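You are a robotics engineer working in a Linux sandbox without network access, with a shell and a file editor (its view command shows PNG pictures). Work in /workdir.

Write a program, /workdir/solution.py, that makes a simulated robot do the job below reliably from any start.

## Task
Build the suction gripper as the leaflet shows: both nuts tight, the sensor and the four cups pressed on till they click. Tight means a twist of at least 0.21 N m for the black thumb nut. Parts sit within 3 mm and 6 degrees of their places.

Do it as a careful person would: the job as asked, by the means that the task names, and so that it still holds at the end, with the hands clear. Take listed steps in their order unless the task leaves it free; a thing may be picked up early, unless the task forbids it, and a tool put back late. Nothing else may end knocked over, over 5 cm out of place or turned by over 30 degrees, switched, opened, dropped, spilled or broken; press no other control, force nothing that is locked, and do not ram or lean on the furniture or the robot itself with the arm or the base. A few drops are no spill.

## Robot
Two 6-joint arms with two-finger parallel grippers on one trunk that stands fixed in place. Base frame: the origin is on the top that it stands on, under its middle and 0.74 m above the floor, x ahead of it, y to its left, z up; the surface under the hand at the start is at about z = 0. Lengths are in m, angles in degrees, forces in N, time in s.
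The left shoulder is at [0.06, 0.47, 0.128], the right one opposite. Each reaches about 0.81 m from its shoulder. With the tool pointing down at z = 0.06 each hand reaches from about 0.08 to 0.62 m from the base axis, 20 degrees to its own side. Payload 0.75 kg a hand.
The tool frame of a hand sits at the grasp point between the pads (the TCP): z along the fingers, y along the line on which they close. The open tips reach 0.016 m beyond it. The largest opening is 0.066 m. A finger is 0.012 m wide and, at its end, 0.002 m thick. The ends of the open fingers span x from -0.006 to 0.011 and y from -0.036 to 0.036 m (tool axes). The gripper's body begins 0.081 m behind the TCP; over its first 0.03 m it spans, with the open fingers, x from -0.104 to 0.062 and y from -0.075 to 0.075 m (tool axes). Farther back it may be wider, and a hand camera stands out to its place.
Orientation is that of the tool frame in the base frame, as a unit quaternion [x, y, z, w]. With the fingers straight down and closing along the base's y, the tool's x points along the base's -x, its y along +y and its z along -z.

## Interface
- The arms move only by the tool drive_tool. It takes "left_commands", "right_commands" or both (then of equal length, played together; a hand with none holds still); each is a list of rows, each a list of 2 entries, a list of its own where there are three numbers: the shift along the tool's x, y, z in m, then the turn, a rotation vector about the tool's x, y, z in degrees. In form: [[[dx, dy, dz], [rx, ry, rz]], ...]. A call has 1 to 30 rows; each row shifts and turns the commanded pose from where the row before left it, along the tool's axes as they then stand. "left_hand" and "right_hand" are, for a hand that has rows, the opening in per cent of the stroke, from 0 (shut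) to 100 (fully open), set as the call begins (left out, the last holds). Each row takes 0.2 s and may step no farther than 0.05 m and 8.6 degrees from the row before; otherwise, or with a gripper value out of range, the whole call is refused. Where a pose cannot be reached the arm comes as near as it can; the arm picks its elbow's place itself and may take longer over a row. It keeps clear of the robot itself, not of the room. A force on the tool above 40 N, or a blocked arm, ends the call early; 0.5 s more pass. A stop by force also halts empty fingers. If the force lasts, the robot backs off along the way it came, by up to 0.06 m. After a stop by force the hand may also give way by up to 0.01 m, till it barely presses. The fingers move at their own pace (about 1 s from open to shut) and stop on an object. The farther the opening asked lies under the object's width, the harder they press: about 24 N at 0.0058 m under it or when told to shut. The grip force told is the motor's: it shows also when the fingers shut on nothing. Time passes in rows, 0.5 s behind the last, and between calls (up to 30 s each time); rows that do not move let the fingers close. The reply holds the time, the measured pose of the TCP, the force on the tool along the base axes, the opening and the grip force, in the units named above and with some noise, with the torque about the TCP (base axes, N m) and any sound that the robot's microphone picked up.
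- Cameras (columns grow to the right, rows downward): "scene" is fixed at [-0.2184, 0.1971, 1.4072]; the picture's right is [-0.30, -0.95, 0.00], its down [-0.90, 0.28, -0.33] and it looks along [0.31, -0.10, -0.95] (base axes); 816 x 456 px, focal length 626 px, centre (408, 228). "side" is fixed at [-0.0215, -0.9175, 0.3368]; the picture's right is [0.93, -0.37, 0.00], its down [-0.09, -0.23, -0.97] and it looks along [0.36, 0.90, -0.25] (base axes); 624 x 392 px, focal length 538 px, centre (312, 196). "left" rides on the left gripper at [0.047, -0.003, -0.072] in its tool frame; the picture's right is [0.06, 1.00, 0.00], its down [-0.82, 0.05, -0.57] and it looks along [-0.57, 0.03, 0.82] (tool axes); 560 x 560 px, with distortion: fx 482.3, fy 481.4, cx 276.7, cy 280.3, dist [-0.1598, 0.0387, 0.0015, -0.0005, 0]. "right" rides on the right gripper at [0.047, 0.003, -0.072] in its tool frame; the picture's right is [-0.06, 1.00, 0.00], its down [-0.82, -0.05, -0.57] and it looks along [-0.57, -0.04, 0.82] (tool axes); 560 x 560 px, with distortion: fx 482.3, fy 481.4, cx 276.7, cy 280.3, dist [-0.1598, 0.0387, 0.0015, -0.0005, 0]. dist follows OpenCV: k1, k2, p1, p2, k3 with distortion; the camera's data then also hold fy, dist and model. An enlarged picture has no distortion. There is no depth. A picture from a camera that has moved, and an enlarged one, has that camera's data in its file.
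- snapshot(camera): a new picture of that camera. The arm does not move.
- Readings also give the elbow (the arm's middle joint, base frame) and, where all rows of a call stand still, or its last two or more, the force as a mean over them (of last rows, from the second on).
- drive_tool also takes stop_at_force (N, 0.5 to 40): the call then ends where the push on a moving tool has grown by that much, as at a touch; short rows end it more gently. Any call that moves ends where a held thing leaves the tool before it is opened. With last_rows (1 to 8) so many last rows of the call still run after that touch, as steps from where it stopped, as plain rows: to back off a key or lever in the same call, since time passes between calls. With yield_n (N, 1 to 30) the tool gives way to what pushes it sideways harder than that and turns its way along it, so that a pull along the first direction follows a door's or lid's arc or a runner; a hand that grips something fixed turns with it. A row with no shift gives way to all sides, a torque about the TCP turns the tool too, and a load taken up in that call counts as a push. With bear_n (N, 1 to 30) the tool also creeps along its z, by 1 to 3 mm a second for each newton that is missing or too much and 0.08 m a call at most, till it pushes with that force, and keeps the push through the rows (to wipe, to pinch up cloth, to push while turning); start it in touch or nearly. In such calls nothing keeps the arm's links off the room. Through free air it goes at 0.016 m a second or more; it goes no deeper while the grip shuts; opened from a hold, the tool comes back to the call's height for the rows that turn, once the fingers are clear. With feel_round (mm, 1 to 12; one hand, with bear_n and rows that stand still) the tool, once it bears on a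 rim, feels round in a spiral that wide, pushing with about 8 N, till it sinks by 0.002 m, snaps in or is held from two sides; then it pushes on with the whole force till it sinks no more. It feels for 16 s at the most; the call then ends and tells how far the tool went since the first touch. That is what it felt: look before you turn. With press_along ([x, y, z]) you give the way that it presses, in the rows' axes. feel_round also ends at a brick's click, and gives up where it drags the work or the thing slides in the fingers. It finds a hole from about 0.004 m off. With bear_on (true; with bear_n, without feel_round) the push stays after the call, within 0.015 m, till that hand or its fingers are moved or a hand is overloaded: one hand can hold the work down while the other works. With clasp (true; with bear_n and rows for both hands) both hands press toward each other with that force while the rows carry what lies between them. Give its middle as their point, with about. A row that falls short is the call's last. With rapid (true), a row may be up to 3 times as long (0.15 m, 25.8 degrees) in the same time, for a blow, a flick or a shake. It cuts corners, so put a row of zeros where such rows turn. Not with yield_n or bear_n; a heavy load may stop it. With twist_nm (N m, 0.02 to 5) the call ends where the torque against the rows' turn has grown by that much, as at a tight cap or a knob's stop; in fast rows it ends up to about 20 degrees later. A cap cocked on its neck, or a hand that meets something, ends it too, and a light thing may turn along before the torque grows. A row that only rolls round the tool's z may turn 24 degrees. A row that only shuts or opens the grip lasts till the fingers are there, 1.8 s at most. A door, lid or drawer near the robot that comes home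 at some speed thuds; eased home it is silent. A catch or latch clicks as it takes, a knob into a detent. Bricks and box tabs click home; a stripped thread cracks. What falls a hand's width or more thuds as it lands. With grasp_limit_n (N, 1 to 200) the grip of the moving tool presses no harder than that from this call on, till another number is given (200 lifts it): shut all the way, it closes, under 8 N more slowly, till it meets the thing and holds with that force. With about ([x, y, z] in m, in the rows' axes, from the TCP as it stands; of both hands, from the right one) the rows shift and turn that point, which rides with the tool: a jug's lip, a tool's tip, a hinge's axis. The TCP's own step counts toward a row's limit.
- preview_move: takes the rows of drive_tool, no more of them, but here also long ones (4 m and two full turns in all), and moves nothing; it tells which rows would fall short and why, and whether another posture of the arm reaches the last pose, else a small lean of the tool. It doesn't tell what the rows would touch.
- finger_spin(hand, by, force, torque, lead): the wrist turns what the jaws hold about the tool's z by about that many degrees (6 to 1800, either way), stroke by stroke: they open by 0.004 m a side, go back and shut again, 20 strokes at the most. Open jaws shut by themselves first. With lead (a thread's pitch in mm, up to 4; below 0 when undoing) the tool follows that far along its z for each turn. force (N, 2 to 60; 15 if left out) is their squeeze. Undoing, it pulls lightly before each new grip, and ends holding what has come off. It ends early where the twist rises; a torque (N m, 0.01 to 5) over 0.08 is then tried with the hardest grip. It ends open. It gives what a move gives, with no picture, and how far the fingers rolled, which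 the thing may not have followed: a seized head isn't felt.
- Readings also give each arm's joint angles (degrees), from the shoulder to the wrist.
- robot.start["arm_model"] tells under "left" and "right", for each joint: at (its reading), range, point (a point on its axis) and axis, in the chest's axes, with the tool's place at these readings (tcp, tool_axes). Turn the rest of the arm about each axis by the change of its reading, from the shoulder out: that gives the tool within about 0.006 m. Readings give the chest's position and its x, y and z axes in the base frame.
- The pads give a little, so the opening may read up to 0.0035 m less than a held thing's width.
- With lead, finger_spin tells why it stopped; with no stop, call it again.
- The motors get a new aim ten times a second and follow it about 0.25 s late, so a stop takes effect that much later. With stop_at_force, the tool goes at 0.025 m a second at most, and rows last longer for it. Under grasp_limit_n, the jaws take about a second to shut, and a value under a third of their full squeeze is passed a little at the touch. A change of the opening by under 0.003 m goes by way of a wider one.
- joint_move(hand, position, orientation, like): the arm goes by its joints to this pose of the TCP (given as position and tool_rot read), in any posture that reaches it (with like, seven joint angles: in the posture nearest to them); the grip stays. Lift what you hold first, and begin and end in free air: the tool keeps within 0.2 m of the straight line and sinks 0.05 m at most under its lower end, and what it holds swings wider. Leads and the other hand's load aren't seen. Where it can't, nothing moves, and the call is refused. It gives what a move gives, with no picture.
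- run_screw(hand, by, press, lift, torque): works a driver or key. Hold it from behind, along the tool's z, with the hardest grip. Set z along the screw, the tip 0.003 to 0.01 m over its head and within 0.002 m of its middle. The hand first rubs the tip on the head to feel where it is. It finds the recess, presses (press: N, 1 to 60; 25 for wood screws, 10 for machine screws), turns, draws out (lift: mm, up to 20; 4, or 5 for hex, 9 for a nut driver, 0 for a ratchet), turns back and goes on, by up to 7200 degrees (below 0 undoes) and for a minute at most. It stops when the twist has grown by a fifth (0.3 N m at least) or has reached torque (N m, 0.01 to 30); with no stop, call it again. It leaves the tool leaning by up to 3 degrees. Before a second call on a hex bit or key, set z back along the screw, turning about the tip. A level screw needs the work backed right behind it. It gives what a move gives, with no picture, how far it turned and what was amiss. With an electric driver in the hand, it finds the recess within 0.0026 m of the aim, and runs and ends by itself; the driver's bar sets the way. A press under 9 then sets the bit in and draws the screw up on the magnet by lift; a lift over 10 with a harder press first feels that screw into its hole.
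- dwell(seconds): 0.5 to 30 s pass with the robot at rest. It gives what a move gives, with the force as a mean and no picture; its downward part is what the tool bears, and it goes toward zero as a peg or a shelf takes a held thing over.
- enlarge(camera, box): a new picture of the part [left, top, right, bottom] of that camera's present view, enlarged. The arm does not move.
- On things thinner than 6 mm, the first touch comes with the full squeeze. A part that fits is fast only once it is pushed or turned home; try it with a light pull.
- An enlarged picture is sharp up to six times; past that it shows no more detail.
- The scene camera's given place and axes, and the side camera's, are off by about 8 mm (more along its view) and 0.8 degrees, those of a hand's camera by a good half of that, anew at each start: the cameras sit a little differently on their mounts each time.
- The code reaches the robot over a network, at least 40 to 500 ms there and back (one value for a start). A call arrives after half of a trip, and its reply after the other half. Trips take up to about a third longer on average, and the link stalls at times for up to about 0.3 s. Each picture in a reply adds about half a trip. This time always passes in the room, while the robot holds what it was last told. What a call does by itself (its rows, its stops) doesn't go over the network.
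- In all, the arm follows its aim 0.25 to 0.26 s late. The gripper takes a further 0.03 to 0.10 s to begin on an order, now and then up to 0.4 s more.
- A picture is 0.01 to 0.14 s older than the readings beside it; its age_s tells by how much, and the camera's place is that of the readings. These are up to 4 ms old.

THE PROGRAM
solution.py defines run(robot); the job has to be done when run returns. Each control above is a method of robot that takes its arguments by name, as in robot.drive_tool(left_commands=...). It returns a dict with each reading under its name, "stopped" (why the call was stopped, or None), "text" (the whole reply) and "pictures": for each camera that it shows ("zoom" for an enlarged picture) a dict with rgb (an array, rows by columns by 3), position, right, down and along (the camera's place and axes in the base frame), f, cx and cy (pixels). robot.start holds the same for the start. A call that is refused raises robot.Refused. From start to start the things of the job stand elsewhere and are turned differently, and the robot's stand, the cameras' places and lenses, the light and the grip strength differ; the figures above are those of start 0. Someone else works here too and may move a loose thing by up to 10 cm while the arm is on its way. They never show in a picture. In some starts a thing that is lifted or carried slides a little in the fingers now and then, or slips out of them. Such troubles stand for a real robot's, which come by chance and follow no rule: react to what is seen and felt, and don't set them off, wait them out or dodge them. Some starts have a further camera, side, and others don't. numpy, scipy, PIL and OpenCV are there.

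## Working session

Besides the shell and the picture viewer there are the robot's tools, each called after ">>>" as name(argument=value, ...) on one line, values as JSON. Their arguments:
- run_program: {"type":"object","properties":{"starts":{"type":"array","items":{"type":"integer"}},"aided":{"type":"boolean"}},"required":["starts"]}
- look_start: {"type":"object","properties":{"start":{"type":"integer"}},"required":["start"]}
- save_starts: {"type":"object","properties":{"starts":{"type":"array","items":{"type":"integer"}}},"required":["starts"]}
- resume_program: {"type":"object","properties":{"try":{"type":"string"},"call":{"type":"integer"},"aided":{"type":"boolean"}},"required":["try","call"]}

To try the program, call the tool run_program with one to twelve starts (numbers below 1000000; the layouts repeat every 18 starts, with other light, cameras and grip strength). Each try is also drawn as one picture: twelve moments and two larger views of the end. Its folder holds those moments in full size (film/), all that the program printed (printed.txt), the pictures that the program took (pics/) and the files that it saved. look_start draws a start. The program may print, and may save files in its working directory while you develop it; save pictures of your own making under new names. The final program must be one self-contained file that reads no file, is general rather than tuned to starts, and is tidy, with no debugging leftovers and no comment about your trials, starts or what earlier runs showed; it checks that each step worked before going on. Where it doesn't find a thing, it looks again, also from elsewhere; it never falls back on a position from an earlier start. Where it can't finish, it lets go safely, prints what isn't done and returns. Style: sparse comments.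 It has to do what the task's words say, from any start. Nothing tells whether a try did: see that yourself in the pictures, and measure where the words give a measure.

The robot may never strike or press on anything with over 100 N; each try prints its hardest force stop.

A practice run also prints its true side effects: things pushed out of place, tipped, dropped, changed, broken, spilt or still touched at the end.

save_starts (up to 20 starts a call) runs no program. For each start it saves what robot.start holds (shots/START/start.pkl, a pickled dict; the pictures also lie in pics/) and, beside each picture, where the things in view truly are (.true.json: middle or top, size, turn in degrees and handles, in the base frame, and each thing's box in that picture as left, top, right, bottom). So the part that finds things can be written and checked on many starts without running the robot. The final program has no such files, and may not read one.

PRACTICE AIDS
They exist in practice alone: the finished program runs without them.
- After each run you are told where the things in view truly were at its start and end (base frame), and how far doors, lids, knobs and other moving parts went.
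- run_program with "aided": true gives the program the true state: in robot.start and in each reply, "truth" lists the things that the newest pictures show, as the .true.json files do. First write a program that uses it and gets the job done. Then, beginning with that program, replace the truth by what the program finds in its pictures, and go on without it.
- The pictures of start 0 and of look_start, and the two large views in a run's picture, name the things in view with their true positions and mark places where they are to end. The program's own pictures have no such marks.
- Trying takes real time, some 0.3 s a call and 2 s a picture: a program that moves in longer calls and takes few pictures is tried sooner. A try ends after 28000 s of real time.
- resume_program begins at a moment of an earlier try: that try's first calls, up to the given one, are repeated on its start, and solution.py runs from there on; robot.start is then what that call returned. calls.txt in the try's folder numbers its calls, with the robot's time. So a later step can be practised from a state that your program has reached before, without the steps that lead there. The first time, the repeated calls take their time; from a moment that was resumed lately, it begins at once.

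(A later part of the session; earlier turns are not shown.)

```bash
cd /workdir/dev; cat p5_arm.py
```

```text
# ---------------------------------------------------------------- the arms

class Trouble(Exception):
    """A step did not go as planned."""


MOUNTS = {"left": pose(turn(np.array([-28.1, -26.45, 83.65]) * DEG), (0.0473, -0.0031, -0.0709)),
          "right": pose(turn(np.array([-26.9, -28.5, 90.2]) * DEG), (0.0473, 0.0033, -0.0714))}
POSE_UNITS = np.repeat([MM, DEG], 3)
WIDEST = 0.066
STIFFNESS = np.array([43, 265, 227, 10.4, 37, 10.4])
# Joint offsets, sag under the arm's weight, and the set of the base and of the gripper.
ERROR_SIZES = np.r_[np.array([1.3, 0.7, 0.6, 2.2, 1.8, 3.5, 0.8, 0.8, 2.5]) * DEG,
                    np.repeat([1.0, 0.3, 1.2, 0.35], 3) * np.tile(POSE_UNITS, 2)]


def weight_levers(q):
    """How hard gravity pulls on each joint, as a lever in metres."""
    fore = about_y(q[1] + q[2])
    rolled = fore @ about_z(q[3])
    tool = rolled @ about_y(q[4])[:, 2]
    moment = 0.1 * np.cross(tool, -Z)
    elbow = 0.22 * fore[0, 2] + 0.55 * moment[1]
    return np.array([0, 0.28 * np.sin(q[1] + ELBOW_SET) + elbow, elbow, moment @ fore[:, 2], moment @ rolled[:, 1], 0])


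def friction_band(q):
    """The middle and half width of the band in which an aim can lead the joints without moving them."""
    levers = weight_levers(q)
    middle = -np.array([0, 0.3, 0, 0, 0, 0]) - np.array([0, 2.6, 1.6, 11, 3, 0]) * levers
    half = np.array([0.11, 0.5, 0.45, 0.2, 0.2, 0.15]) + np.array([0, 1.0, 0, 0, 0, 0]) * np.abs(levers)
    return middle * DEG, half * DEG


def cholesky(covariance):
    values, vectors = np.linalg.eigh(covariance / np.outer(POSE_UNITS, POSE_UNITS))
    return POSE_UNITS[:, None] * vectors * np.sqrt(np.maximum(values, 1e-6))


def derivative(function, x, sizes):
    """How a pose changes with each of its parameters."""
    base = function(x)
    return np.stack([difference(function(x + 0.01 * step), base) / (0.01 * step.sum()) for step in np.diag(sizes)], 1)


class Arm:
    def __init__(self, robot, name):
        self.robot, self.name = robot, name
        self.side = 1 if name == "left" else -1
        self.shoulder = np.array([0.06, 0.47 * self.side, 0.128])
        self.signs = np.array([-self.side, 1, 1, -self.side, 1, -self.side])
        self.errors = np.zeros(len(ERROR_SIZES))
        self.mount = MOUNTS[name]
        self.mount_doubt = np.diag(np.square([5.5, 5.5, 5.5, 0.5, 0.5, 0.5] * POSE_UNITS))
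        self.learnt = np.zeros((2, 6))
        self.offsets = []
        self.aim = None
        self.held = None
        self.read(robot.start)

    def read(self, reply):
        q = np.delete(reply[self.name + "_joint angles"], 2) * DEG * self.signs
        told = pose(Rotation.from_quat(reply[self.name + "_tool_rot"]).as_matrix(), reply[self.name + "_position"])
        weights = 0.035 * DEG / (0.12 * POSE_UNITS)
        J = jacobian(q, self.shoulder) * weights[:, None]
        miss = difference(told, forward(q, self.shoulder)) * weights
        self.q = q + np.linalg.solve(J.T @ J + np.eye(6), J.T @ miss)
        self.opening = reply[self.name + "_opening"]
        self.force = np.array(reply[self.name + "_force"])
        return reply

    def tool(self, q=None, errors=None):
        """Where the tool truly is at these readings."""
        q = self.q if q is None else q
        e = self.errors if errors is None else errors
        bent = q + e[:6] + np.array([0, e[6], e[7], e[8], e[8], 0]) * weight_levers(q) * (0, 2, 2, 1, 1, 0)
        return nudge(forward(bent, self.shoulder), e[9:15], self.shoulder) @ pose(turn(e[18:]), e[15:18])

    def camera(self):
        return self.tool() @ self.mount

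    def joints(self, T):
        """The readings at which the tool is truly at T."""
        q = backward(T, self.shoulder)
        for _ in range(3):
            if not np.isnan(q[0]):
                q = backward(T @ inverse(self.tool(q)) @ forward(q, self.shoulder), self.shoulder)
        return q

    def call(self, control, **arguments):
        reply = self.read(getattr(self.robot, control)(**arguments))
        if reply["stopped"]:
            self.aim = self.q
        return reply

    def take_aim(self, q):
        """Sends the arm to known aims, which the rows that follow build on."""
        T = forward(q + friction_band(q)[0], self.shoulder)
        self.aim = backward(T, self.shoulder)
        self.call("joint_move", hand=self.name, position=T[:3, 3].tolist(),
                  orientation=Rotation.from_matrix(T[:3, :3]).as_quat().tolist(),
                  like=np.insert(self.aim * self.signs / DEG, 2, 0).tolist())

    def send(self, aims, opening=None, **options):
        rows = []
        for aim in aims:
            gap = np.abs(difference(forward(aim, self.shoulder), forward(self.aim, self.shoulder)))
            count = int(max(np.linalg.norm(gap[:3]) / 0.045, np.linalg.norm(gap[3:]) / (7.8 * DEG))) + 1
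            for via in np.linspace(self.aim, aim, count + 1)[1:]:
                step = inverse(forward(self.aim, self.shoulder)) @ forward(via, self.shoulder)
                rows.append([step[:3, 3].tolist(), (turn_vector(step[:3, :3]) / DEG).tolist()])
                self.aim = via
        if opening is not None:
            options[self.name + "_hand"] = float(np.clip(100 * opening / WIDEST, 0, 100))
        for first in range(0, len(rows), 30):
            reply = self.call("drive_tool", **{self.name + "_commands": rows[first:first + 30]}, **options)
            if reply["stopped"]:
                break
        return reply

    def lead(self, q, way):
        """The aim that drags each joint to q, moving the way given (-1 to 1)."""
        middle, half = friction_band(q)
        down, up = middle - half + self.learnt[0], middle + half + self.learnt[1]
        return q + (up + down) / 2 + way * (up - down) / 2

    def follow(self, path, learn=0.0, **options):
        """Drives through joint readings, one row each, allowing for sag and friction."""
        start = self.q
        steps = np.diff([start] + list(path), axis=0)
        share = np.linalg.norm(steps, axis=1, keepdims=True)
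        ways = np.clip(steps * share.sum() / np.maximum(share, 1e-9) / (0.06 * DEG), -1, 1)
        for row in range(1, len(ways)):
            ways[row] = ways[row] if share[row] > 1e-9 else ways[row - 1]
        reply = self.send([self.lead(q, way) for q, way in zip(path, ways)], **options)
        if learn and not reply["stopped"]:
            miss = np.clip(path[-1] - self.q, -0.6 * DEG, 0.6 * DEG)
            stuck = np.abs(self.q - start) < 0.3 * np.abs(path[-1] - start)
            self.learnt += np.where(stuck, miss + 0.04 * DEG * ways[-1], learn * miss) * [ways[-1] < -0.9, ways[-1] > 0.9]
            self.learnt = np.clip(self.learnt, -0.7 * DEG, 0.7 * DEG)
        return reply

    def paces(self, a, b, length, angle):
        """How many steps it takes between two postures if none is to be longer than these."""
        far = np.linalg.norm(forward(a, self.shoulder)[:3, 3] - forward(b, self.shoulder)[:3, 3])
        return int(max(far / length, np.abs(b - a).max() / angle)) + 1

    def travel(self, path, **options):
        """Drives through postures, easing in at each."""
        rows = []
        for a, b in zip([self.q] + path, path):
            if not np.array_equal(a, b):
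                count = self.paces(a, b, 35 * MM, 7 * DEG)
                rows += [a + (b - a) * share / count for share in [*range(1, count), count - 0.35, count]]
        return self.follow(rows + [path[-1]], **options)

    def line(self, T, pace, learn=0.0, **options):
        """Moves the tool straight to T, by so many metres a row."""
        start = self.tool()
        gap = difference(T, start)
        count = int(max(np.linalg.norm(gap[:3]), 0.15 * np.linalg.norm(gap[3:])) / pace) + 1
        shares = np.linspace(0, 1, count + 1)[1:]
        if pace > 4 * MM and count > 1:
            shares = np.r_[shares[:-1], 1 - np.array([0.4, 0.12, 0]) / count]
        path = [self.joints(nudge(start, gap * share)) for share in shares]
        if np.isnan(path).any():
            raise Trouble("out of reach")
        return self.follow(path, learn, **options)

    def rest(self, rows=1, **options):
        return self.send([self.aim] * rows, **options)

    def relax(self, rows=1, **options):
        """Takes the aim back to the middle of the friction band, so that the arm neither creeps nor presses."""
        return self.send([self.lead(self.q, 0)] * rows, **options)

    def bring(self, q, point, place, R):
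        """Readings near q that put a point of the tool at a place with the elbow left alone, the tool nearly at R."""
        q, free = q.copy(), [0, 1, 3, 4, 5]
        weights = np.repeat([1 / (0.02 * MM), 1 / DEG], 3)
        for _ in range(3):
            now, J = self.tool(q), jacobian(q, self.shoulder)
            J[:3] += np.cross(J[3:].T, now[:3, :3] @ point).T
            wish = np.r_[place - apply(now, point), turn_vector(R @ now[:3, :3].T)]
            q[free] += np.linalg.lstsq(J[:, free] * weights[:, None], wish * weights, rcond=None)[0]
        return q

    def stroke(self, T, point, offset=np.zeros(3), pace=2 * MM, learn=0.0, **options):
        """Takes a point of the tool to where T puts it, plus an offset; the elbow, which jitters most, stays still."""
        start, goal = apply(self.tool(), point), apply(T, point) + offset
        count = int(np.linalg.norm(goal - start) / pace) + 1
        path = [self.q]
        for share in np.linspace(0, 1, count + 1)[1:]:
            place = start + (goal - start) * share
            if not offset[:2].any() and goal[2] < start[2]:
                place[:2] = goal[:2]
            path.append(self.bring(path[-1], point, place, T[:3, :3]))
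        return self.follow(path[1:], learn, **options)

    def press(self, force, point, rows=4, **options):
        """Pushes straight down at a point of the tool, by the aims that make the joints' springs bear that force."""
        J = jacobian(self.q, self.shoulder)
        load = -force * (J[2] + np.cross(J[3:].T, self.tool()[:3, :3] @ point)[:, 2])
        aim = self.lead(self.q, np.array([0, 1, 0, 0, 0, 0])) + load / STIFFNESS
        return self.send(list(np.linspace(self.aim, aim, rows + 1)[1:]) + [aim], **options)

    def settle(self, T, point, height, across, along=1.2 * MM, tries=8):
        """Corrects till a point of the tool stands so high over where T puts it; tells what is left."""
        for attempt in range(tries + 1):
            miss = apply(T, point) + height * Z - apply(self.tool(), point)
            if np.hypot(*miss[:2]) < across and abs(miss[2]) < along or attempt == tries:
                return miss
            J = jacobian(self.q, self.shoulder)
            J[:3] += np.cross(J[3:].T, self.tool()[:3, :3] @ point).T
            scale = np.array([across, across, along, *[0.7 * DEG] * 3])
            wish = np.r_[miss, np.zeros(3)] / scale
            self.follow([self.q + sparse_step(J / scale[:, None], wish)], learn=0.4)

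    def view(self):
        view = View(self.robot.snapshot(camera=self.name)["pictures"][self.name])
        # The picture is newer than the readings; its stated place tells how far the arm has crept since.
        self.offsets.append(view.camera[:3, 3] - (forward(self.q, self.shoulder) @ MOUNTS[self.name])[:3, 3])
        crept = self.offsets[-1] - np.median(self.offsets, 0) * (1, 1, 0)
        J = jacobian(self.q, self.shoulder)[:3, :3]
        self.q = self.q + np.r_[np.linalg.solve(J.T @ J + 0.003 * np.eye(3), J.T @ crept), 0, 0, 0]
        view.camera = self.camera()
        return view

    def mask_fingers(self, view):
        for side in (-1, 1):
            hull = apply(inverse(self.mount), finger_points(FINGER_HULL, self.opening, side))
            view.ignore(view.shadow(np.vstack([np.linspace(a, b, 12) for a, b in itertools.combinations(hull, 2)])))

    def see_fingers(self, view):
        """Refines the camera's place on the gripper by the fingers' outline."""
        T = inverse(self.mount)
        lever = np.eye(6)
        lever[:3, 3:] = np.cross(np.eye(3), T[:3, 3]).T
        modes = lever @ cholesky(self.mount_doubt)
        match = locate(view, fingers_model(self.opening), T, modes)
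        if match.support > 0.45:
            self.mount = inverse(match.T)
            modes = np.linalg.solve(lever, modes)
            self.mount_doubt = modes @ np.linalg.inv(match.information + np.eye(6)) @ modes.T
        return match


def sparse_step(J, wish):
    """The joint change that does most of what is wished with few joints, since each that moves adds jitter."""
    best = None
    for count in (1, 2, 3, 4):
        for chosen in map(list, itertools.combinations(range(6), count)):
            change = np.zeros(6)
            change[chosen] = np.linalg.lstsq(J[:, chosen], wish, rcond=None)[0]
            cost = np.sum(np.square(J @ change - wish)) + np.sum(np.square(J[:, chosen] * 0.07 * DEG))
            if best is None or cost < best[0]:
                best = cost, change
    return best[1]


class Calibration:
    """Estimates the errors of both arms and the place of the body from pictures of the body."""
    UNMODELLED = np.diag(np.square([0.3, 0.3, 0.5, 0.25, 0.25, 0.15] * POSE_UNITS))

    def __init__(self, arms, place):
        self.arms = arms
        self.model = BODY
        self.sizes = np.r_[ERROR_SIZES, ERROR_SIZES, 18 * MM, 18 * MM, 3 * DEG]
        self.x, self.P = np.r_[np.zeros(2 * len(ERROR_SIZES)), place], np.diag(self.sizes ** 2)
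        self.loosen(0, 0)

    def loosen(self, distance, angle):
        """Folds the sightings into the prior and allows that the body has moved since."""
        self.P[-3:, -3:] += np.diag(np.square([distance, distance, angle]))
        self.prior, self.sightings = (self.x, self.P), []

    def body(self, x=None):
        x = self.x if x is None else x
        return pose(about_z(x[-1]), (x[-3], x[-2], 0))

    def share(self, arm):
        return self.arms.index(arm) * len(ERROR_SIZES) + np.arange(len(ERROR_SIZES))

    def doubt(self, arm, T):
        """The covariance that the arm's errors give to a thing at T as seen in its camera."""
        share = self.share(arm)
        H = derivative(lambda e: inverse(arm.tool(errors=e) @ arm.mount) @ T, self.x[share], ERROR_SIZES)
        return H @ self.P[np.ix_(share, share)] @ H.T + self.UNMODELLED

    def expect(self, arm, q):
        """The body's pose in the arm's camera, and its derivative."""
        def seen(y):
            return inverse(arm.tool(q, y[:-3]) @ arm.mount) @ self.body(y)

        used = np.r_[self.share(arm), -3:0]
        H = np.zeros((6, len(self.x)))
        H[:, used] = derivative(seen, self.x[used], self.sizes[used])
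        return seen(self.x[used]), H

    def observe(self, arm, view, blockers=None, least=0.3):
        T, H = self.expect(arm, arm.q)
        modes = cholesky(H @ self.P @ H.T + self.UNMODELLED)
        match = locate(view, self.model, T, modes, blockers)
        match.good = match.support > least and match.count > 60 and match.x @ match.x < 40
        if match.good:
            if len(self.sightings) > 14:
                self.loosen(0, 0)
            spread = modes @ np.linalg.inv(match.information + 0.02 * np.eye(6))
            self.sightings.append((arm, arm.q, nudge(match.T, spread @ match.x),
                                   np.linalg.inv(spread @ modes.T + self.UNMODELLED)))
            self.solve()
            view.camera = arm.camera()
        return match

    def solve(self):
        for _ in range(3):
            information = np.linalg.inv(self.prior[1])
            pull = information @ (self.prior[0] - self.x)
            for arm, q, seen, weight in self.sightings:
                T, H = self.expect(arm, q)
                information = information + H.T @ weight @ H
                pull = pull + H.T @ weight @ difference(seen, T)
            self.P = np.linalg.inv(information)
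            self.x = self.x + self.P @ pull
        for arm in self.arms:
            arm.errors = self.x[self.share(arm)]
```

```bash
cd /workdir/dev; cat p6_plan.py p8_cell.py
```

```text
# ---------------------------------------------------------------- room to move

FINGER_PLANES = hull_planes(FINGER_HULL * MM).astype(np.float32)
BULK_CORNERS = np.vstack([corners(*box) for box in BULK])
LINK_RADII = np.array([50, 45, 45, 55, 45, 40, 40, 40]) * MM
SIDE_LIMITS = (-0.70, 0.578)
SIGHT = about_y(-22 * DEG) @ Z
Reach = collections.namedtuple("Reach", "cost arm grip tool opening way")


def link_balls(q, shoulder):
    upper, fore, _ = links(q, shoulder)
    return np.vstack([apply(upper, [(0, 0, 0.14), (0, 0, 0.21), (0, 0, 0.275)]),
                      apply(fore, np.outer([0, 0.08, 0.16, 0.23, 0.3], Z))])


def strain(q):
    """How awkward a posture is: near a joint's limit, or with the soft forearm rolled far."""
    return 3 * np.exp(-np.minimum(q - JOINT_LOW, JOINT_HIGH - q) / (9 * DEG)).sum() + (q[3] / (70 * DEG)) ** 2


class Room:
    """What one arm has to keep clear of, and the postures and paths that do."""

    def __init__(self, arm, points, solids, front):
        self.arm, self.solids, self.front = arm, solids, front
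        self.points = points.astype(np.float32)
        self.tree = spatial.cKDTree(points)

    def gaps(self, q, opening):
        """The room left round the fingers, under them, round the gripper's bulk, and round the links."""
        tool = self.arm.tool(q)
        local = (self.points - tool[:3, 3].astype(np.float32)) @ tool[:3, :3].astype(np.float32)
        local[:, 1] = np.abs(local[:, 1])
        local = local[(local[:, 2] < 0.05) & (local[:, 1] < 0.11) & (np.abs(local[:, 0] + 0.025) < 0.12)]
        near = local[(np.abs(local[:, 0]) < 0.055) & (local[:, 2] > -0.1)] - np.float32(Y * opening / 2)
        fingers = (FINGER_PLANES[:, :3] @ near.T + FINGER_PLANES[:, 3:]).max(0).min(initial=0.03)
        balls = link_balls(q, self.arm.shoulder)
        local = np.vstack([local, apply(inverse(tool), balls[:3])]).T
        outside = np.maximum(np.maximum(BULK[:, 0, :, None] - local, local - BULK[:, 1, :, None]), 0)
        distances = np.sqrt(np.square(outside).sum(1).min(0))
        distances[-3:] -= LINK_RADII[:3]
        tips = apply(tool, np.vstack([finger_points(FINGER_HULL, opening, side) for side in (-1, 1)]))
        hull = np.vstack([apply(tool, BULK_CORNERS), balls])
        radii = np.r_[np.zeros(len(BULK_CORNERS)), LINK_RADII]
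        walls = (np.c_[self.front - hull[:, 0], SIDE_LIMITS[1] - hull[:, 1], hull[:, 1] - SIDE_LIMITS[0]].min(1) - radii).min()
        return np.array([fingers, tips[:, 2].min() + 2.5 * MM, min(distances.min(), hull[:, 2].min()) - 5 * MM,
                         min((self.tree.query(balls)[0] - LINK_RADII).min() - 10 * MM, 3 * walls)])

    def gap_round(self, model, T):
        return self.tree.query(apply(T, model.skin[::2]), distance_upper_bound=0.04)[0].min(initial=0.04)

    def slack(self, q, opening):
        gap = self.gaps(q, opening).min()
        if self.arm.held:
            model, T = self.arm.held.kind.model, self.arm.tool(q) @ self.arm.held.T
            gap = min(gap, self.gap_round(model, T), apply(T, model.skin)[:, 2].min())
        return gap

    def passable(self, path, opening, margin=18 * MM):
        """Whether a path keeps the margin, which may taper off toward ends that lie close to something."""
        fine = [path[0]]
        for a, b in zip(path, path[1:]):
            fine += list(np.linspace(a, b, self.arm.paces(a, b, 14 * MM, 5 * DEG) + 1)[1:])
        spots = np.array([forward(q, self.arm.shoulder)[:3, 3] for q in fine])
        run = np.r_[0, np.cumsum(np.linalg.norm(np.diff(spots, axis=0), axis=1))]
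        first, last = (self.slack(q, opening) - 2 * MM for q in (path[0], path[-1]))
        needed = np.minimum(margin, np.minimum(first + 0.12 * run, last + 0.12 * (run[-1] - run)))
        order = np.random.default_rng(0).permutation(len(fine))
        return all(self.slack(fine[i], opening) > needed[i] for i in order)

    def raised(self, q, height):
        """The posture with the tool at least that high, drawn in or pushed out as far as it must be."""
        T = self.arm.tool(q)
        if T[2, 3] >= height:
            return q
        out = unit((T[:3, 3] - self.arm.shoulder) * (1, 1, 0))
        for back in (0, 0.03, -0.03, 0.06, 0.1):
            higher = self.arm.joints(shift(*(Z * (height - T[2, 3]) - back * out)) @ T)
            if in_range(higher):
                return higher
        return q

    def route(self, goal, opening):
        start = self.arm.q
        rng = np.random.default_rng(0)
        for a, b in ((0.13, 0.13), (0.17, 0.17), (0.22, 0.22), (0.28, 0.28), (0.34, 0.34), (0, 0.22), (0.22, 0)):
            via = [self.raised(start, a), self.raised(goal, b)]
            if self.passable([start, *via, goal], opening):
                return [*via, goal]
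        for margin in np.repeat([18 * MM, 10 * MM], 120):
            first, last = (self.raised(q, rng.uniform(0.05, 0.3)) for q in (start, goal))
            middle = first + (last - first) * rng.uniform(-0.2, 1.2, 6) + rng.normal(size=6) * 12 * DEG
            if in_range(middle) and self.slack(middle, opening) > margin:
                if self.passable([start, first, middle, last, goal], opening, margin):
                    return [first, middle, last, goal]
        raise Trouble("no free way for the %s arm" % self.arm.name)

    def viewpoint(self, point, distance, azimuth=None, tilt=8 * DEG):
        """The cost and posture of the best clear view of a point, or None."""
        azimuth = bearing(point - self.arm.shoulder) if azimuth is None else azimuth
        choices = []
        for swing, tip, scale in itertools.product(np.arange(-180, 180, 20) * DEG, np.array([-30, -15, 0, 15, 30]) * DEG,
                                                   (0.8, 1, 1.25)):
            R = tool_frame(azimuth + swing, tilt + tip)
            eye = point - scale * distance * R @ SIGHT
            T = pose(R, eye - R @ self.arm.mount[:3, 3])
            q = backward(T, self.arm.shoulder)
            if in_range(q):
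                choices.append((strain(q) + 0.5 * swing ** 2 + 6 * tip ** 2 + 4 * abs(scale - 1), T, eye))
        around = point + np.vstack([0.02 * circle(6), np.zeros(3)])
        for cost, T, eye in sorted(choices, key=lambda choice: choice[0]):
            q = self.arm.joints(T)
            if in_range(q) and self.slack(q, WIDEST) > 20 * MM and not self.solids.hide(eye, around).any():
                return cost, q
        return None

    def reach(self, kind, T, grip, seated=False):
        """The easiest way to close this grip on a part at T and draw it away, or to set it there; else None."""
        choices = []
        for spin in kind.spins:
            tool = T @ spin @ inverse(grip.G)
            if tool[2, 2] < -0.3:
                q = backward(tool, self.arm.shoulder)
                if in_range(q):
                    choices.append((strain(q) + 10 * tool[2, 1] ** 2, tool))
        best = None
        for cost, tool in sorted(choices, key=lambda choice: choice[0]):
            if best and cost > best.cost - 0.1:
                break
            q = self.arm.joints(tool)
            for spare in ([8 * MM] if seated else [16 * MM, 10 * MM]) if in_range(q) else []:
                gaps = self.gaps(q, grip.width + spare)
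                if gaps.min() < (-1 * MM if seated else 0):
                    continue
                total = cost + (2 * np.exp(-gaps / (3 * MM)) * (0.3 if seated else 1, 0.3, 1, 1)).sum() + 0.3 * (spare < 12 * MM)
                if best and total > best.cost:
                    continue
                way = self.way_out(kind, T, tool, grip.width + spare, gaps.min(), seated)
                if way is not None:
                    best = Reach(total + 1 - way[2], self.arm, grip, tool, grip.width + spare, way)
        return best

    def way_out(self, kind, T, tool, opening, gap, seated):
        """A straight stretch along which the hand and the part are free."""
        lengths = np.array([10, 22, 40]) * MM + (kind.travel - 15 * MM) * seated * np.array([0, 0.5, 1]) + 10 * MM * seated * Z
        ways = [Z] if seated else [Z, -tool[:3, 2], unit(unit(-tool[:3, 2] * (1, 1, 0)) + 0.05 * Z)]
        touch = 0 if seated else min(self.gap_round(kind.model, T), 4 * MM) - 0.7 * MM
        for way in ways:
            for length in lengths:
                lift = shift(*way * length)
                q = self.arm.joints(lift @ tool)
                if not in_range(q) or self.gaps(q, opening).min() < min(gap, 3 * MM) - 1 * MM:
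                    break
                if not seated and self.gap_round(kind.model, lift @ T) < touch:
                    break
            else:
                return way
        return None


# ---------------------------------------------------------------- the table as last seen

class Part:
    """A part with its pose: on the table, in the tool's frame while held, in the body's frame once fitted."""

    def __init__(self, kind, T):
        self.kind, self.T = kind, T

    def middle(self):
        return apply(self.T, self.kind.middle)


PARKING = (0.30, 0.42, 0.29)


class Cell:
    def __init__(self, robot):
        self.robot = robot
        self.arms = [Arm(robot, "left"), Arm(robot, "right")]
        self.calibration = self.leaflet = None
        self.boards, self.loose, self.fitted = [], [], []

    def body(self):
        return self.calibration.body()

    def fixtures(self):
        return [(STAND, np.eye(4)), (LEAFLET, self.leaflet), (self.calibration.model, self.body())]

    def room(self, arm, without=None, extra=()):
        things = self.fixtures() + self.boards + list(extra)
        things += [(part.kind.model, part.T) for part in self.loose if part is not without]
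        other = self.arms[arm is self.arms[0]]
        q = self.parking(other)
        points = [apply(T, model.skin) for model, T in things] + [apply(other.tool(q), HAND_SKIN)]
        solids = sum((model.solids.moved(T) for model, T in self.fixtures()), Solids())
        return Room(arm, np.vstack(points), solids, max(0.61, self.leaflet[0, 3] + 0.1))

    def parking(self, arm):
        return backward(pose(tool_frame(-12 * DEG * arm.side), np.multiply(PARKING, (1, arm.side, 1))), arm.shoulder)

    def move(self, arm, goal, opening=None):
        """Takes an arm to a posture by a free way, once the other one is parked."""
        other = self.arms[arm is self.arms[0]]
        if np.abs(other.q - self.parking(other)).max() > 5 * DEG:
            self.move(other, self.parking(other))
        path = self.room(arm).route(goal, max(arm.opening, opening or 0))
        arm.travel(path, opening=opening)
        if np.linalg.norm(arm.tool()[:3, 3] - arm.tool(goal)[:3, 3]) > 15 * MM:
            raise Trouble("the %s arm did not arrive" % arm.name)

    def look_at(self, point, distance, arms=None, opening=WIDEST, **wishes):
        """Brings the handiest camera over a point and takes a picture."""
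        choices = [(self.room(arm).viewpoint(point, distance, **wishes), arm) for arm in arms or self.arms]
        choices = [(choice, arm) for choice, arm in choices if choice]
        if not choices:
            raise Trouble("no clear view")
        (_, q), arm = min(choices, key=lambda c: c[0][0] + 2 * np.linalg.norm(point - c[1].shoulder)
                          + 0.5 * np.linalg.norm(point - c[1].tool()[:3, 3]))
        self.move(arm, q, opening)
        return arm, arm.view()

    def set_up(self):
        """Parks the arms, finds the body and the leaflet, and calibrates both arms on the body."""
        for arm in self.arms:
            arm.take_aim(self.parking(arm))
        scene = View(self.robot.snapshot(camera="scene")["pictures"]["scene"])
        self.leaflet = scan([scene], LEAFLET, (0.38, 0.72), (-0.25, 0.25), np.arange(-12, 13, 2) * DEG, 5 * MM)[0][1]
        seen = scan([scene], BODY, (0.05, 0.55), (-0.3, 0.3), np.arange(0, 180, 6) * DEG, 5 * MM)[0][1]
        self.calibration = Calibration(self.arms, np.r_[seen[:2, 3], bearing(seen[:3, 0])])
        for arm in self.arms:
            for swing, tilt, opening in ((0, 0, WIDEST), (45, 25, 0.035), (-50, 0, WIDEST)):
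                top = self.body()[:3, 3] + 0.1 * Z
                _, view = self.look_at(top, 0.21, [arm], opening, tilt=tilt * DEG,
                                       azimuth=bearing(top - arm.shoulder) + swing * DEG)
                arm.see_fingers(view)
                arm.mask_fingers(view)
                self.calibration.observe(arm, view)
        self.leaflet = shift(*(self.body() - seen)[:3, 3]) @ self.leaflet

    def sweep(self, middle, radius):
        """Pictures that cover the table round a point, the nearest places first."""
        places = np.array(list(itertools.product(np.arange(-0.03, 0.6, 0.025), np.arange(-0.55, 0.56, 0.025), [0.02])))
        solids = self.room(self.arms[0]).solids
        places = places[(solids.distance(places) > 0.015) & (np.linalg.norm(places - middle, axis=1) < radius)]
        places = places[(places[:, 0] < self.leaflet[0, 3] - 0.09) | (np.abs(places[:, 1] - self.leaflet[1, 3]) > 0.21)]
        while len(places) > 15:
            crowd = spatial.cKDTree(places).query_ball_point(places, 0.15, return_length=True)
            point = places[(crowd * np.exp(-2 * np.linalg.norm(places - middle, axis=1))).argmax()]
            places = places[np.linalg.norm(places - point, axis=1) > 0.06]
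            try:
                arm, view = self.look_at(point, 0.37)
            except Trouble:
                continue
            arm.mask_fingers(view)
            eye = view.camera[:3, 3]
            near = np.linalg.norm(places - eye, axis=1) < 0.5
            places = places[~(near & view.shows(view.pixels(places), 25) & ~solids.hide(eye, places))]
            middle = point
            yield arm, view
```

```bash
cd /workdir/dev; cat lib.py offline.py data.py sh.py d_collect.py
```

```text
import os
os.environ['OMP_NUM_THREADS']='1'; os.environ['OPENBLAS_NUM_THREADS']='1'
import glob,pickle,time,sys,json
for _f in sorted(glob.glob('/workdir/dev/p[0-9]_*.py')): exec(compile(open(_f).read(),_f,'exec'))
cv2.setNumThreads(1)
from util import sheet,crop,plot
np.set_printoptions(suppress=True,linewidth=200,precision=2)
def draw(v,items,scale=1,img=None,col=(255,0,0),blockers=None):
    img=cv2.resize(v.rgb,None,fx=scale,fy=scale,interpolation=cv2.INTER_CUBIC) if img is None else img
    for model,T in items:
        P,t=v.visible(model,T,blockers)
        if len(P):
            for u in (v.project(apply(T,P))+0.5)*scale-0.5: cv2.circle(img,tuple(int(a) for a in (u*16).round()),12 if scale<2 else 16,col,-1,cv2.LINE_AA,4)
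    return img
U6=np.repeat([MM,DEG],3)
from lib import *
TR=pickle.load(open('/workdir/dev/truth18.pkl','rb'))
KINDS={'blue cross arm':CROSS_ARM,'stem spring':SPRING,'black thumb nut':NUT,'green suction cup':CUP,'sheet sensor':SENSOR}
class Fake:
    def __init__(s,n): s.start=pickle.load(open(f'/workdir/shots/{n}/start.pkl','rb'))
def part_from(t):
    k=KINDS[t['name']]; T=k.resting(np.array([*t['centre'][:2],t['foot_top_z'][0]]),t['tilt']*DEG,(t['yaw']+(90 if k is CROSS_ARM else 0))*DEG); return Part(k,T)
from offline import *
RUNS=sorted(glob.glob('/workdir/runs/017_start*'))
def load(run):
    d=pickle.load(open(run+'/data.pkl','rb')); c=Cell(Fake(0)); c.calibration=C=Calibration(c.arms,np.zeros(3)); C.x,C.P=d['x'],d['P']; C.loosen(0,0); c.leaflet=d['leaflet']
    for a,m in zip(c.arms,d['mounts']): a.mount=m; a.errors=C.x[C.share(a)]
    c.log=d['log']; c.truth=list({(t['name'],round(t['centre'][0],2),round(t['centre'][1],2)):t for e in d['log'] for t in e['truth']}.values()); c.n=int(run.split('start')[1])
    return c
def view_of(c,e):
    a=c.arms[e['arm']=='right']; a.q,a.opening=e['q'],e['opening']; v=View(e['pic']); v.camera=a.camera(); a.mask_fingers(v); return a,v
def true(c,name): return [t for t in c.truth if t['name']==name]
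import sys,glob,cv2
from util import sheet
# sh.py run cols size pattern...
run,cols,size=sys.argv[1],int(sys.argv[2]),int(sys.argv[3]); fs=[f for p in sys.argv[4:] for f in sorted(glob.glob(f'/workdir/runs/{run}/{p}'))]
ims=[]
for f in fs:
    im=cv2.imread(f)[:,:,::-1]; im=cv2.resize(im,(size,size*im.shape[0]//im.shape[1]),interpolation=cv2.INTER_AREA).copy(); cv2.putText(im,f.split('/')[-1][:-4],(3,14),0,0.5,(255,255,255),1); ims.append(im)
h=max(i.shape[0] for i in ims); ims=[cv2.copyMakeBorder(i,0,h-i.shape[0],0,0,0) for i in ims]
sheet(ims,'a',min(cols,len(ims)))

import pickle
np.set_printoptions(suppress=True, linewidth=200, precision=2)
KN={'blue cross arm':CROSS_ARM,'stem spring':SPRING,'black thumb nut':NUT,'green suction cup':CUP,'sheet sensor':SENSOR}
def run(robot):
    log=[]; snap=robot.snapshot; last={}
    def snapshot(camera):
        r=snap(camera=camera); last['r']=r; return r
    class R:
        def __getattr__(s,k): return snapshot if k=='snapshot' else getattr(robot,k)
    _view=Arm.view
    def view(a):
        v=_view(a); log.append(dict(arm=a.name,q=a.q.copy(),opening=a.opening,pic=last['r']['pictures'][a.name],truth=last['r']['truth'],tag=last.get('tag'))); return v
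    Arm.view=view
    _call=Arm.call
    def call(a,c,**k):
        r=_call(a,c,**k)
        if r['stopped']: print(a.name,r['clock'],r['stopped'])
        return r
    Arm.call=call
    c=Cell(R())
    try:
        last['tag']='cal'; c.set_up(); last['tag']='sweep'; n=len(list(c.sweep(np.array([0.3,-0.45,0]),2)))
        things={(t['name'],round(t['centre'][0],2),round(t['centre'][1],2)):t for e in log for t in e['truth']}.values()
        b=[t for t in things if t['name']=='gripper body'][0]; l=[t for t in things if t['name']=='leaflet'][0]
        print('views',n,'body',(c.body()[:2,3]-b['centre'][:2])/MM,'leaflet',(c.leaflet[:2,3]-l['centre'][:2])/MM,'sightings',len(c.calibration.sightings))
        last['tag']='near'
        for t in sorted(things,key=lambda t:t['centre'][1]):
            if t['name'] in KN:
                try: c.look_at(np.array(t['centre']),0.19)
                except Trouble as e: print(t['name'],t['centre'],e)
    finally:
        pickle.dump(dict(log=log,x=c.calibration.x,P=c.calibration.P,leaflet=c.leaflet,mounts=[a.mount for a in c.arms]),open('data.pkl','wb'))
```

```bash
cd /workdir/dev; ls -lt old | head -40; cat x_base.py
```

```text
total 620
-rw-r--r-- 1 agent agent  15971 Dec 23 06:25 p5_arm.py
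-rw-r--r-- 1 agent agent   2389 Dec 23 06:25 p4_kin.py
-rw-r--r-- 1 agent agent   9196 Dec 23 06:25 p3_vision.py
-rw-r--r-- 1 agent agent   2933 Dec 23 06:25 p2_models.py
-rw-r--r-- 1 agent agent   6013 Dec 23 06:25 p1_geom.py
-rw-r--r-- 1 agent agent    475 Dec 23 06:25 p0_head.py
-rw-r--r-- 1 agent agent   1988 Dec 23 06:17 x_6.py
-rw-r--r-- 1 agent agent   1597 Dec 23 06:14 x_5.py
-rw-r--r-- 1 agent agent   2043 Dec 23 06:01 x_4.py
-rw-r--r-- 1 agent agent   2046 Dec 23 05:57 x_3.py
-rw-r--r-- 1 agent agent   2558 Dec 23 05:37 x_2.py
-rw-r--r-- 1 agent agent   1274 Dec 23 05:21 x_1.py
-rw-r--r-- 1 agent agent   2612 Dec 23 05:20 o2.txt
-rw-r--r-- 1 agent agent   2484 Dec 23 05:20 o1.txt
-rw-r--r-- 1 agent agent   1418 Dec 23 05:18 t_cal.py
-rw-r--r-- 1 agent agent    884 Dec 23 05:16 g1.py
-rw-r--r-- 1 agent agent    766 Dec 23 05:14 fr2.py
-rw-r--r-- 1 agent agent   1754 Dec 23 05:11 x_fric.py
-rw-r--r-- 1 agent agent 103144 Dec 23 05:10 fr.pkl
-rw-r--r-- 1 agent agent   1615 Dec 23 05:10 fr1.py
-rw-r--r-- 1 agent agent   2513 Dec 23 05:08 f4.py
-rw-r--r-- 1 agent agent    974 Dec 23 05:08 f3.py
-rw-r--r-- 1 agent agent   1959 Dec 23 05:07 mounts.pkl
-rw-r--r-- 1 agent agent   1499 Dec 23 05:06 cal3b.py
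-rw-r--r-- 1 agent agent    908 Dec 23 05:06 f2.py
-rw-r--r-- 1 agent agent    418 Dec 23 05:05 f1.py
-rw-r--r-- 1 agent agent   1766 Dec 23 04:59 cal3.py
-rw-r--r-- 1 agent agent  57377 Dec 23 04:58 cal_16.pkl
-rw-r--r-- 1 agent agent  60003 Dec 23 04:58 cal_15.pkl
-rw-r--r-- 1 agent agent  60003 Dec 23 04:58 cal_14.pkl
-rw-r--r-- 1 agent agent  60003 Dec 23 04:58 cal_12.pkl
-rw-r--r-- 1 agent agent  53423 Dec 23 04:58 cal_6.pkl
-rw-r--r-- 1 agent agent  57371 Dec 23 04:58 cal_0.pkl
-rw-r--r-- 1 agent agent    864 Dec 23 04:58 cal2.py
-rw-r--r-- 1 agent agent   1176 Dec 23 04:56 cal1.py
-rw-r--r-- 1 agent agent   1690 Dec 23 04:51 kin0.py
-rw-r--r-- 1 agent agent   4115 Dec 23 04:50 geo2.py
-rw-r--r-- 1 agent agent   2682 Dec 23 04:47 T1.pkl
-rw-r--r-- 1 agent agent   1558 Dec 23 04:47 geo1.py


import pickle, os
np.set_printoptions(suppress=True, linewidth=200, precision=2)
def draw(v,items,name,blockers=None):
    img=cv2.resize(v.rgb,None,fx=2,fy=2,interpolation=cv2.INTER_CUBIC)
    for (model,T),col in zip(items,[(255,0,0),(255,255,0),(0,255,255)]):
        P,t=v.visible(model,T,blockers)
        if len(P):
            for u in (v.project(apply(T,P))+0.5)*2-0.5: cv2.circle(img,tuple(int(a) for a in (u*16).round()),16,col,-1,cv2.LINE_AA,4)
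    cv2.imwrite(name+'.png',img[:,:,::-1])
PINCH=np.array([4.2,0,13])*MM
class Ex:
    def __init__(s,robot,state=None):
        s.robot=robot; s.L,s.R=Arm(robot,'left'),Arm(robot,'right'); s.n=0; s.truth=robot.start['truth']
        if state:
            d=pickle.load(open(state,'rb')); s.__dict__.update(d['own']); s.C=Calibration([s.L,s.R],np.zeros(3)); s.C.x,s.C.P=d['x'],d['P']; s.C.loosen(0,0)
            for a,b in zip((s.L,s.R),d['arms']): a.__dict__.update(b); a.read(robot.start); a.learnt*=0
            return
        b=s.things('gripper body')[0]; s.C=Calibration([s.L,s.R],np.r_[b['centre'][:2],b['yaw']*DEG])
        for a in (s.L,s.R): a.take_aim(s.park_q(a))
    def save(s,name):
        pickle.dump(dict(x=s.C.x,P=s.C.P,own=dict(truth=s.truth,n=s.n),arms=[{k:v for k,v in a.__dict__.items() if k!='robot'} for a in(s.L,s.R)]),open(name+'.pkl','wb'))
        r=s.robot.dwell(seconds=0.5); print('STATE',name,r['clock'])
    def park_q(s,a): return backward(pose(tool_frame(-35*DEG*a.side),(0.28,0.32*a.side,0.27)),a.shoulder)
    def things(s,name): return [t for t in s.truth if t['name']==name]
    def go(s,a,q,**k):
        if q.ndim==2: q=a.joints(q)
        assert in_range(q),q/DEG
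        n=int(max(np.abs(q-a.q).max()/(6*DEG),np.linalg.norm(a.tool(q)[:3,3]-a.tool()[:3,3])/0.035))+1
        sh=np.r_[np.linspace(0,1,n+1)[1:-1],1-np.array([0.4,0.12,0,0])/n]
        return a.follow([a.q+(q-a.q)*t for t in sh],**k)
    def up(s,a,z=0.2,**k):
        a.stroke(a.tool(),PINCH,0.03*Z,4*MM,**k); T=a.tool()
        for back in (0,0.03,0.06):
            G=shift(*(-back*unit((T[:3,3]-a.shoulder)*(1,1,0))+Z*max(0,z-T[2,3])))@T
            if in_range(a.joints(G)): return s.go(a,G)
    def over(s,a,T,z=0.2,**k):
        for back in (0,0.03,0.06):
            G=shift(*(-back*unit((T[:3,3]-a.shoulder)*(1,1,0))+Z*max(0,z-T[2,3])))@T
            if in_range(a.joints(G)): break
        s.go(a,G,**k); s.go(a,T)
    def pic(s,v,items,tag,bl=None):
        s.n+=1; draw(v,items,f'x{s.n:02d}_{tag}',bl)
    def calibrate(s,a):
        B=s.C.body()[:3,3]+0.045*Z; hd=bearing(B-a.shoulder)
        for k,(dy,tilt) in enumerate([(0,0),(45,25),(-50,0)]):
            az=hd+dy*DEG; e=(67-tilt)*DEG; R=tool_frame(az,tilt*DEG); cam=B+0.25*(Z*np.sin(e)-heading(az)*np.cos(e))
            s.go(a,pose(R,cam-R@a.mount[:3,3]),opening=[0.066,0.035,0.066][k]); v=a.view(); a.see_fingers(v); a.mask_fingers(v); m=s.C.observe(a,v); print('cal',a.name,m.good,round(m.support,2),round(m.x@m.x,1))
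    def look(s,a,model,T,sig,tag,v=None,bl=None):
        if v is None: v=a.view(); a.mask_fingers(v)
        Tc=inverse(a.camera())@T; A=np.kron(np.eye(2),a.camera()[:3,:3].T)
        m=locate(v,model,Tc,cholesky(s.C.doubt(a,T)+A@np.diag(np.square(np.array(sig)*POSE_UNITS))@A.T),bl)
        W=a.camera()@m.T; print('look',tag,round(m.support,2),m.count,W[:3,3]/MM,'d',difference(W,T)/POSE_UNITS); s.pic(v,[(model,m.T)],tag,bl); return W
    def inhand(s,a,model,G,tag,v=None,sig=(2,0.7,2,2,4,2)):
        v=v or a.view(); A=np.kron(np.eye(2),a.mount[:3,:3].T); bl=a.fingers(0.3*MM)
        m=locate(v,model,inverse(a.mount)@G,A@np.diag(np.array(sig)*POSE_UNITS),bl)
        W=a.mount@m.T; print('inhand',tag,round(m.support,2),m.count,'d',difference(W,G)/POSE_UNITS,'open',a.opening); s.pic(v,[(model,m.T)],tag+'_held',bl); return W,v
    def pick(s,a,model,T,R,at,opening,tag,sig=(4,4,1,.3,.3,2),pinch=PINCH,clear=0.018):
        """at: point of the part (own frame) that goes to the pinch"""
        G=inverse(pose(R,apply(T,at)-R@pinch))@T
        s.over(a,T@inverse(G)@shift(z=-0.055),opening=0.066)
        W=s.look(a,model,T,sig,tag); goal=W@inverse(G)
        s.approach(a,goal,pinch,clear,0.8*MM,opening=opening); a.stroke(goal,pinch,3*MM*Z,learn=0.5); miss=a.settle(goal,pinch,0,0.8*MM,1.0*MM); print('  grasp miss',miss/MM,difference(a.tool(),goal)[3:]/DEG)
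        r=a.relax(1,opening=0.0); r=a.rest(3); G=inverse(a.tool())@W; print('  grip',r[a.name+'_opening'],r[a.name+'_finger_force'],r['stopped'])
        s.up(a); return s.inhand(a,model,G,tag)[0]
    def approach(s,a,goal,point,h,tol,**k):
        q=a.bring(a.joints(goal),point,apply(goal,point)+(h+0.008)*Z,goal[:3,:3]); n=int(np.linalg.norm(a.tool(q)[:3,3]-a.tool()[:3,3])/0.008)+1
        a.follow([a.q+(q-a.q)*t for t in np.r_[np.linspace(0,1,n+1)[1:],1]],0.3,**k); e0=(apply(a.tool(),point)-apply(goal,point))/MM
        a.stroke(goal,point,h*Z,learn=0.5); e1=(apply(a.tool(),point)-apply(goal,point))/MM; n=len(a.trace)
        m=a.settle(goal,point,h,tol); print('  approach',h/MM,e0,e1,'settled',m/MM,'in',len(a.trace)-n)
    def show(s,a,G,goal,tag,r=None):
        d=difference(a.tool()@G,goal)/POSE_UNITS; print('  ',tag,d,'F',a.force,'lag',(a.aim-a.q)/DEG,(r['stopped'] or '') if r else '')
    def say(s,r):
        print('   TEXT:',' | '.join(l for l in r['text'].split('\n') if not l.startswith(('left_','right_','chest','clock','right j','left j'))), 'keys',[k for k in r if not k.startswith(('left_','right_','chest'))])
    def truths(s,name):
        r=s.robot.snapshot(camera='scene'); print('   truth',[(t['centre'],t['yaw'],t['tilt']) for t in r['truth'] if t['name'] in(name,'gripper body')])
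def roll(a,angle,pace,still=0,**k):
    n=int(abs(angle)/(pace*DEG-1e-6))+1; rows=[[[0,0,0],[0,0,angle/n/DEG]]]*n+[[[0,0,0],[0,0,0]]]*still; a.aim=a.aim+np.r_[0,0,0,0,0,angle]
    if 'opening' in k: k[a.name+'_hand']=100*k.pop('opening')/WIDEST
    return a.call('drive_tool',**{a.name+'_commands':rows},**k)
```

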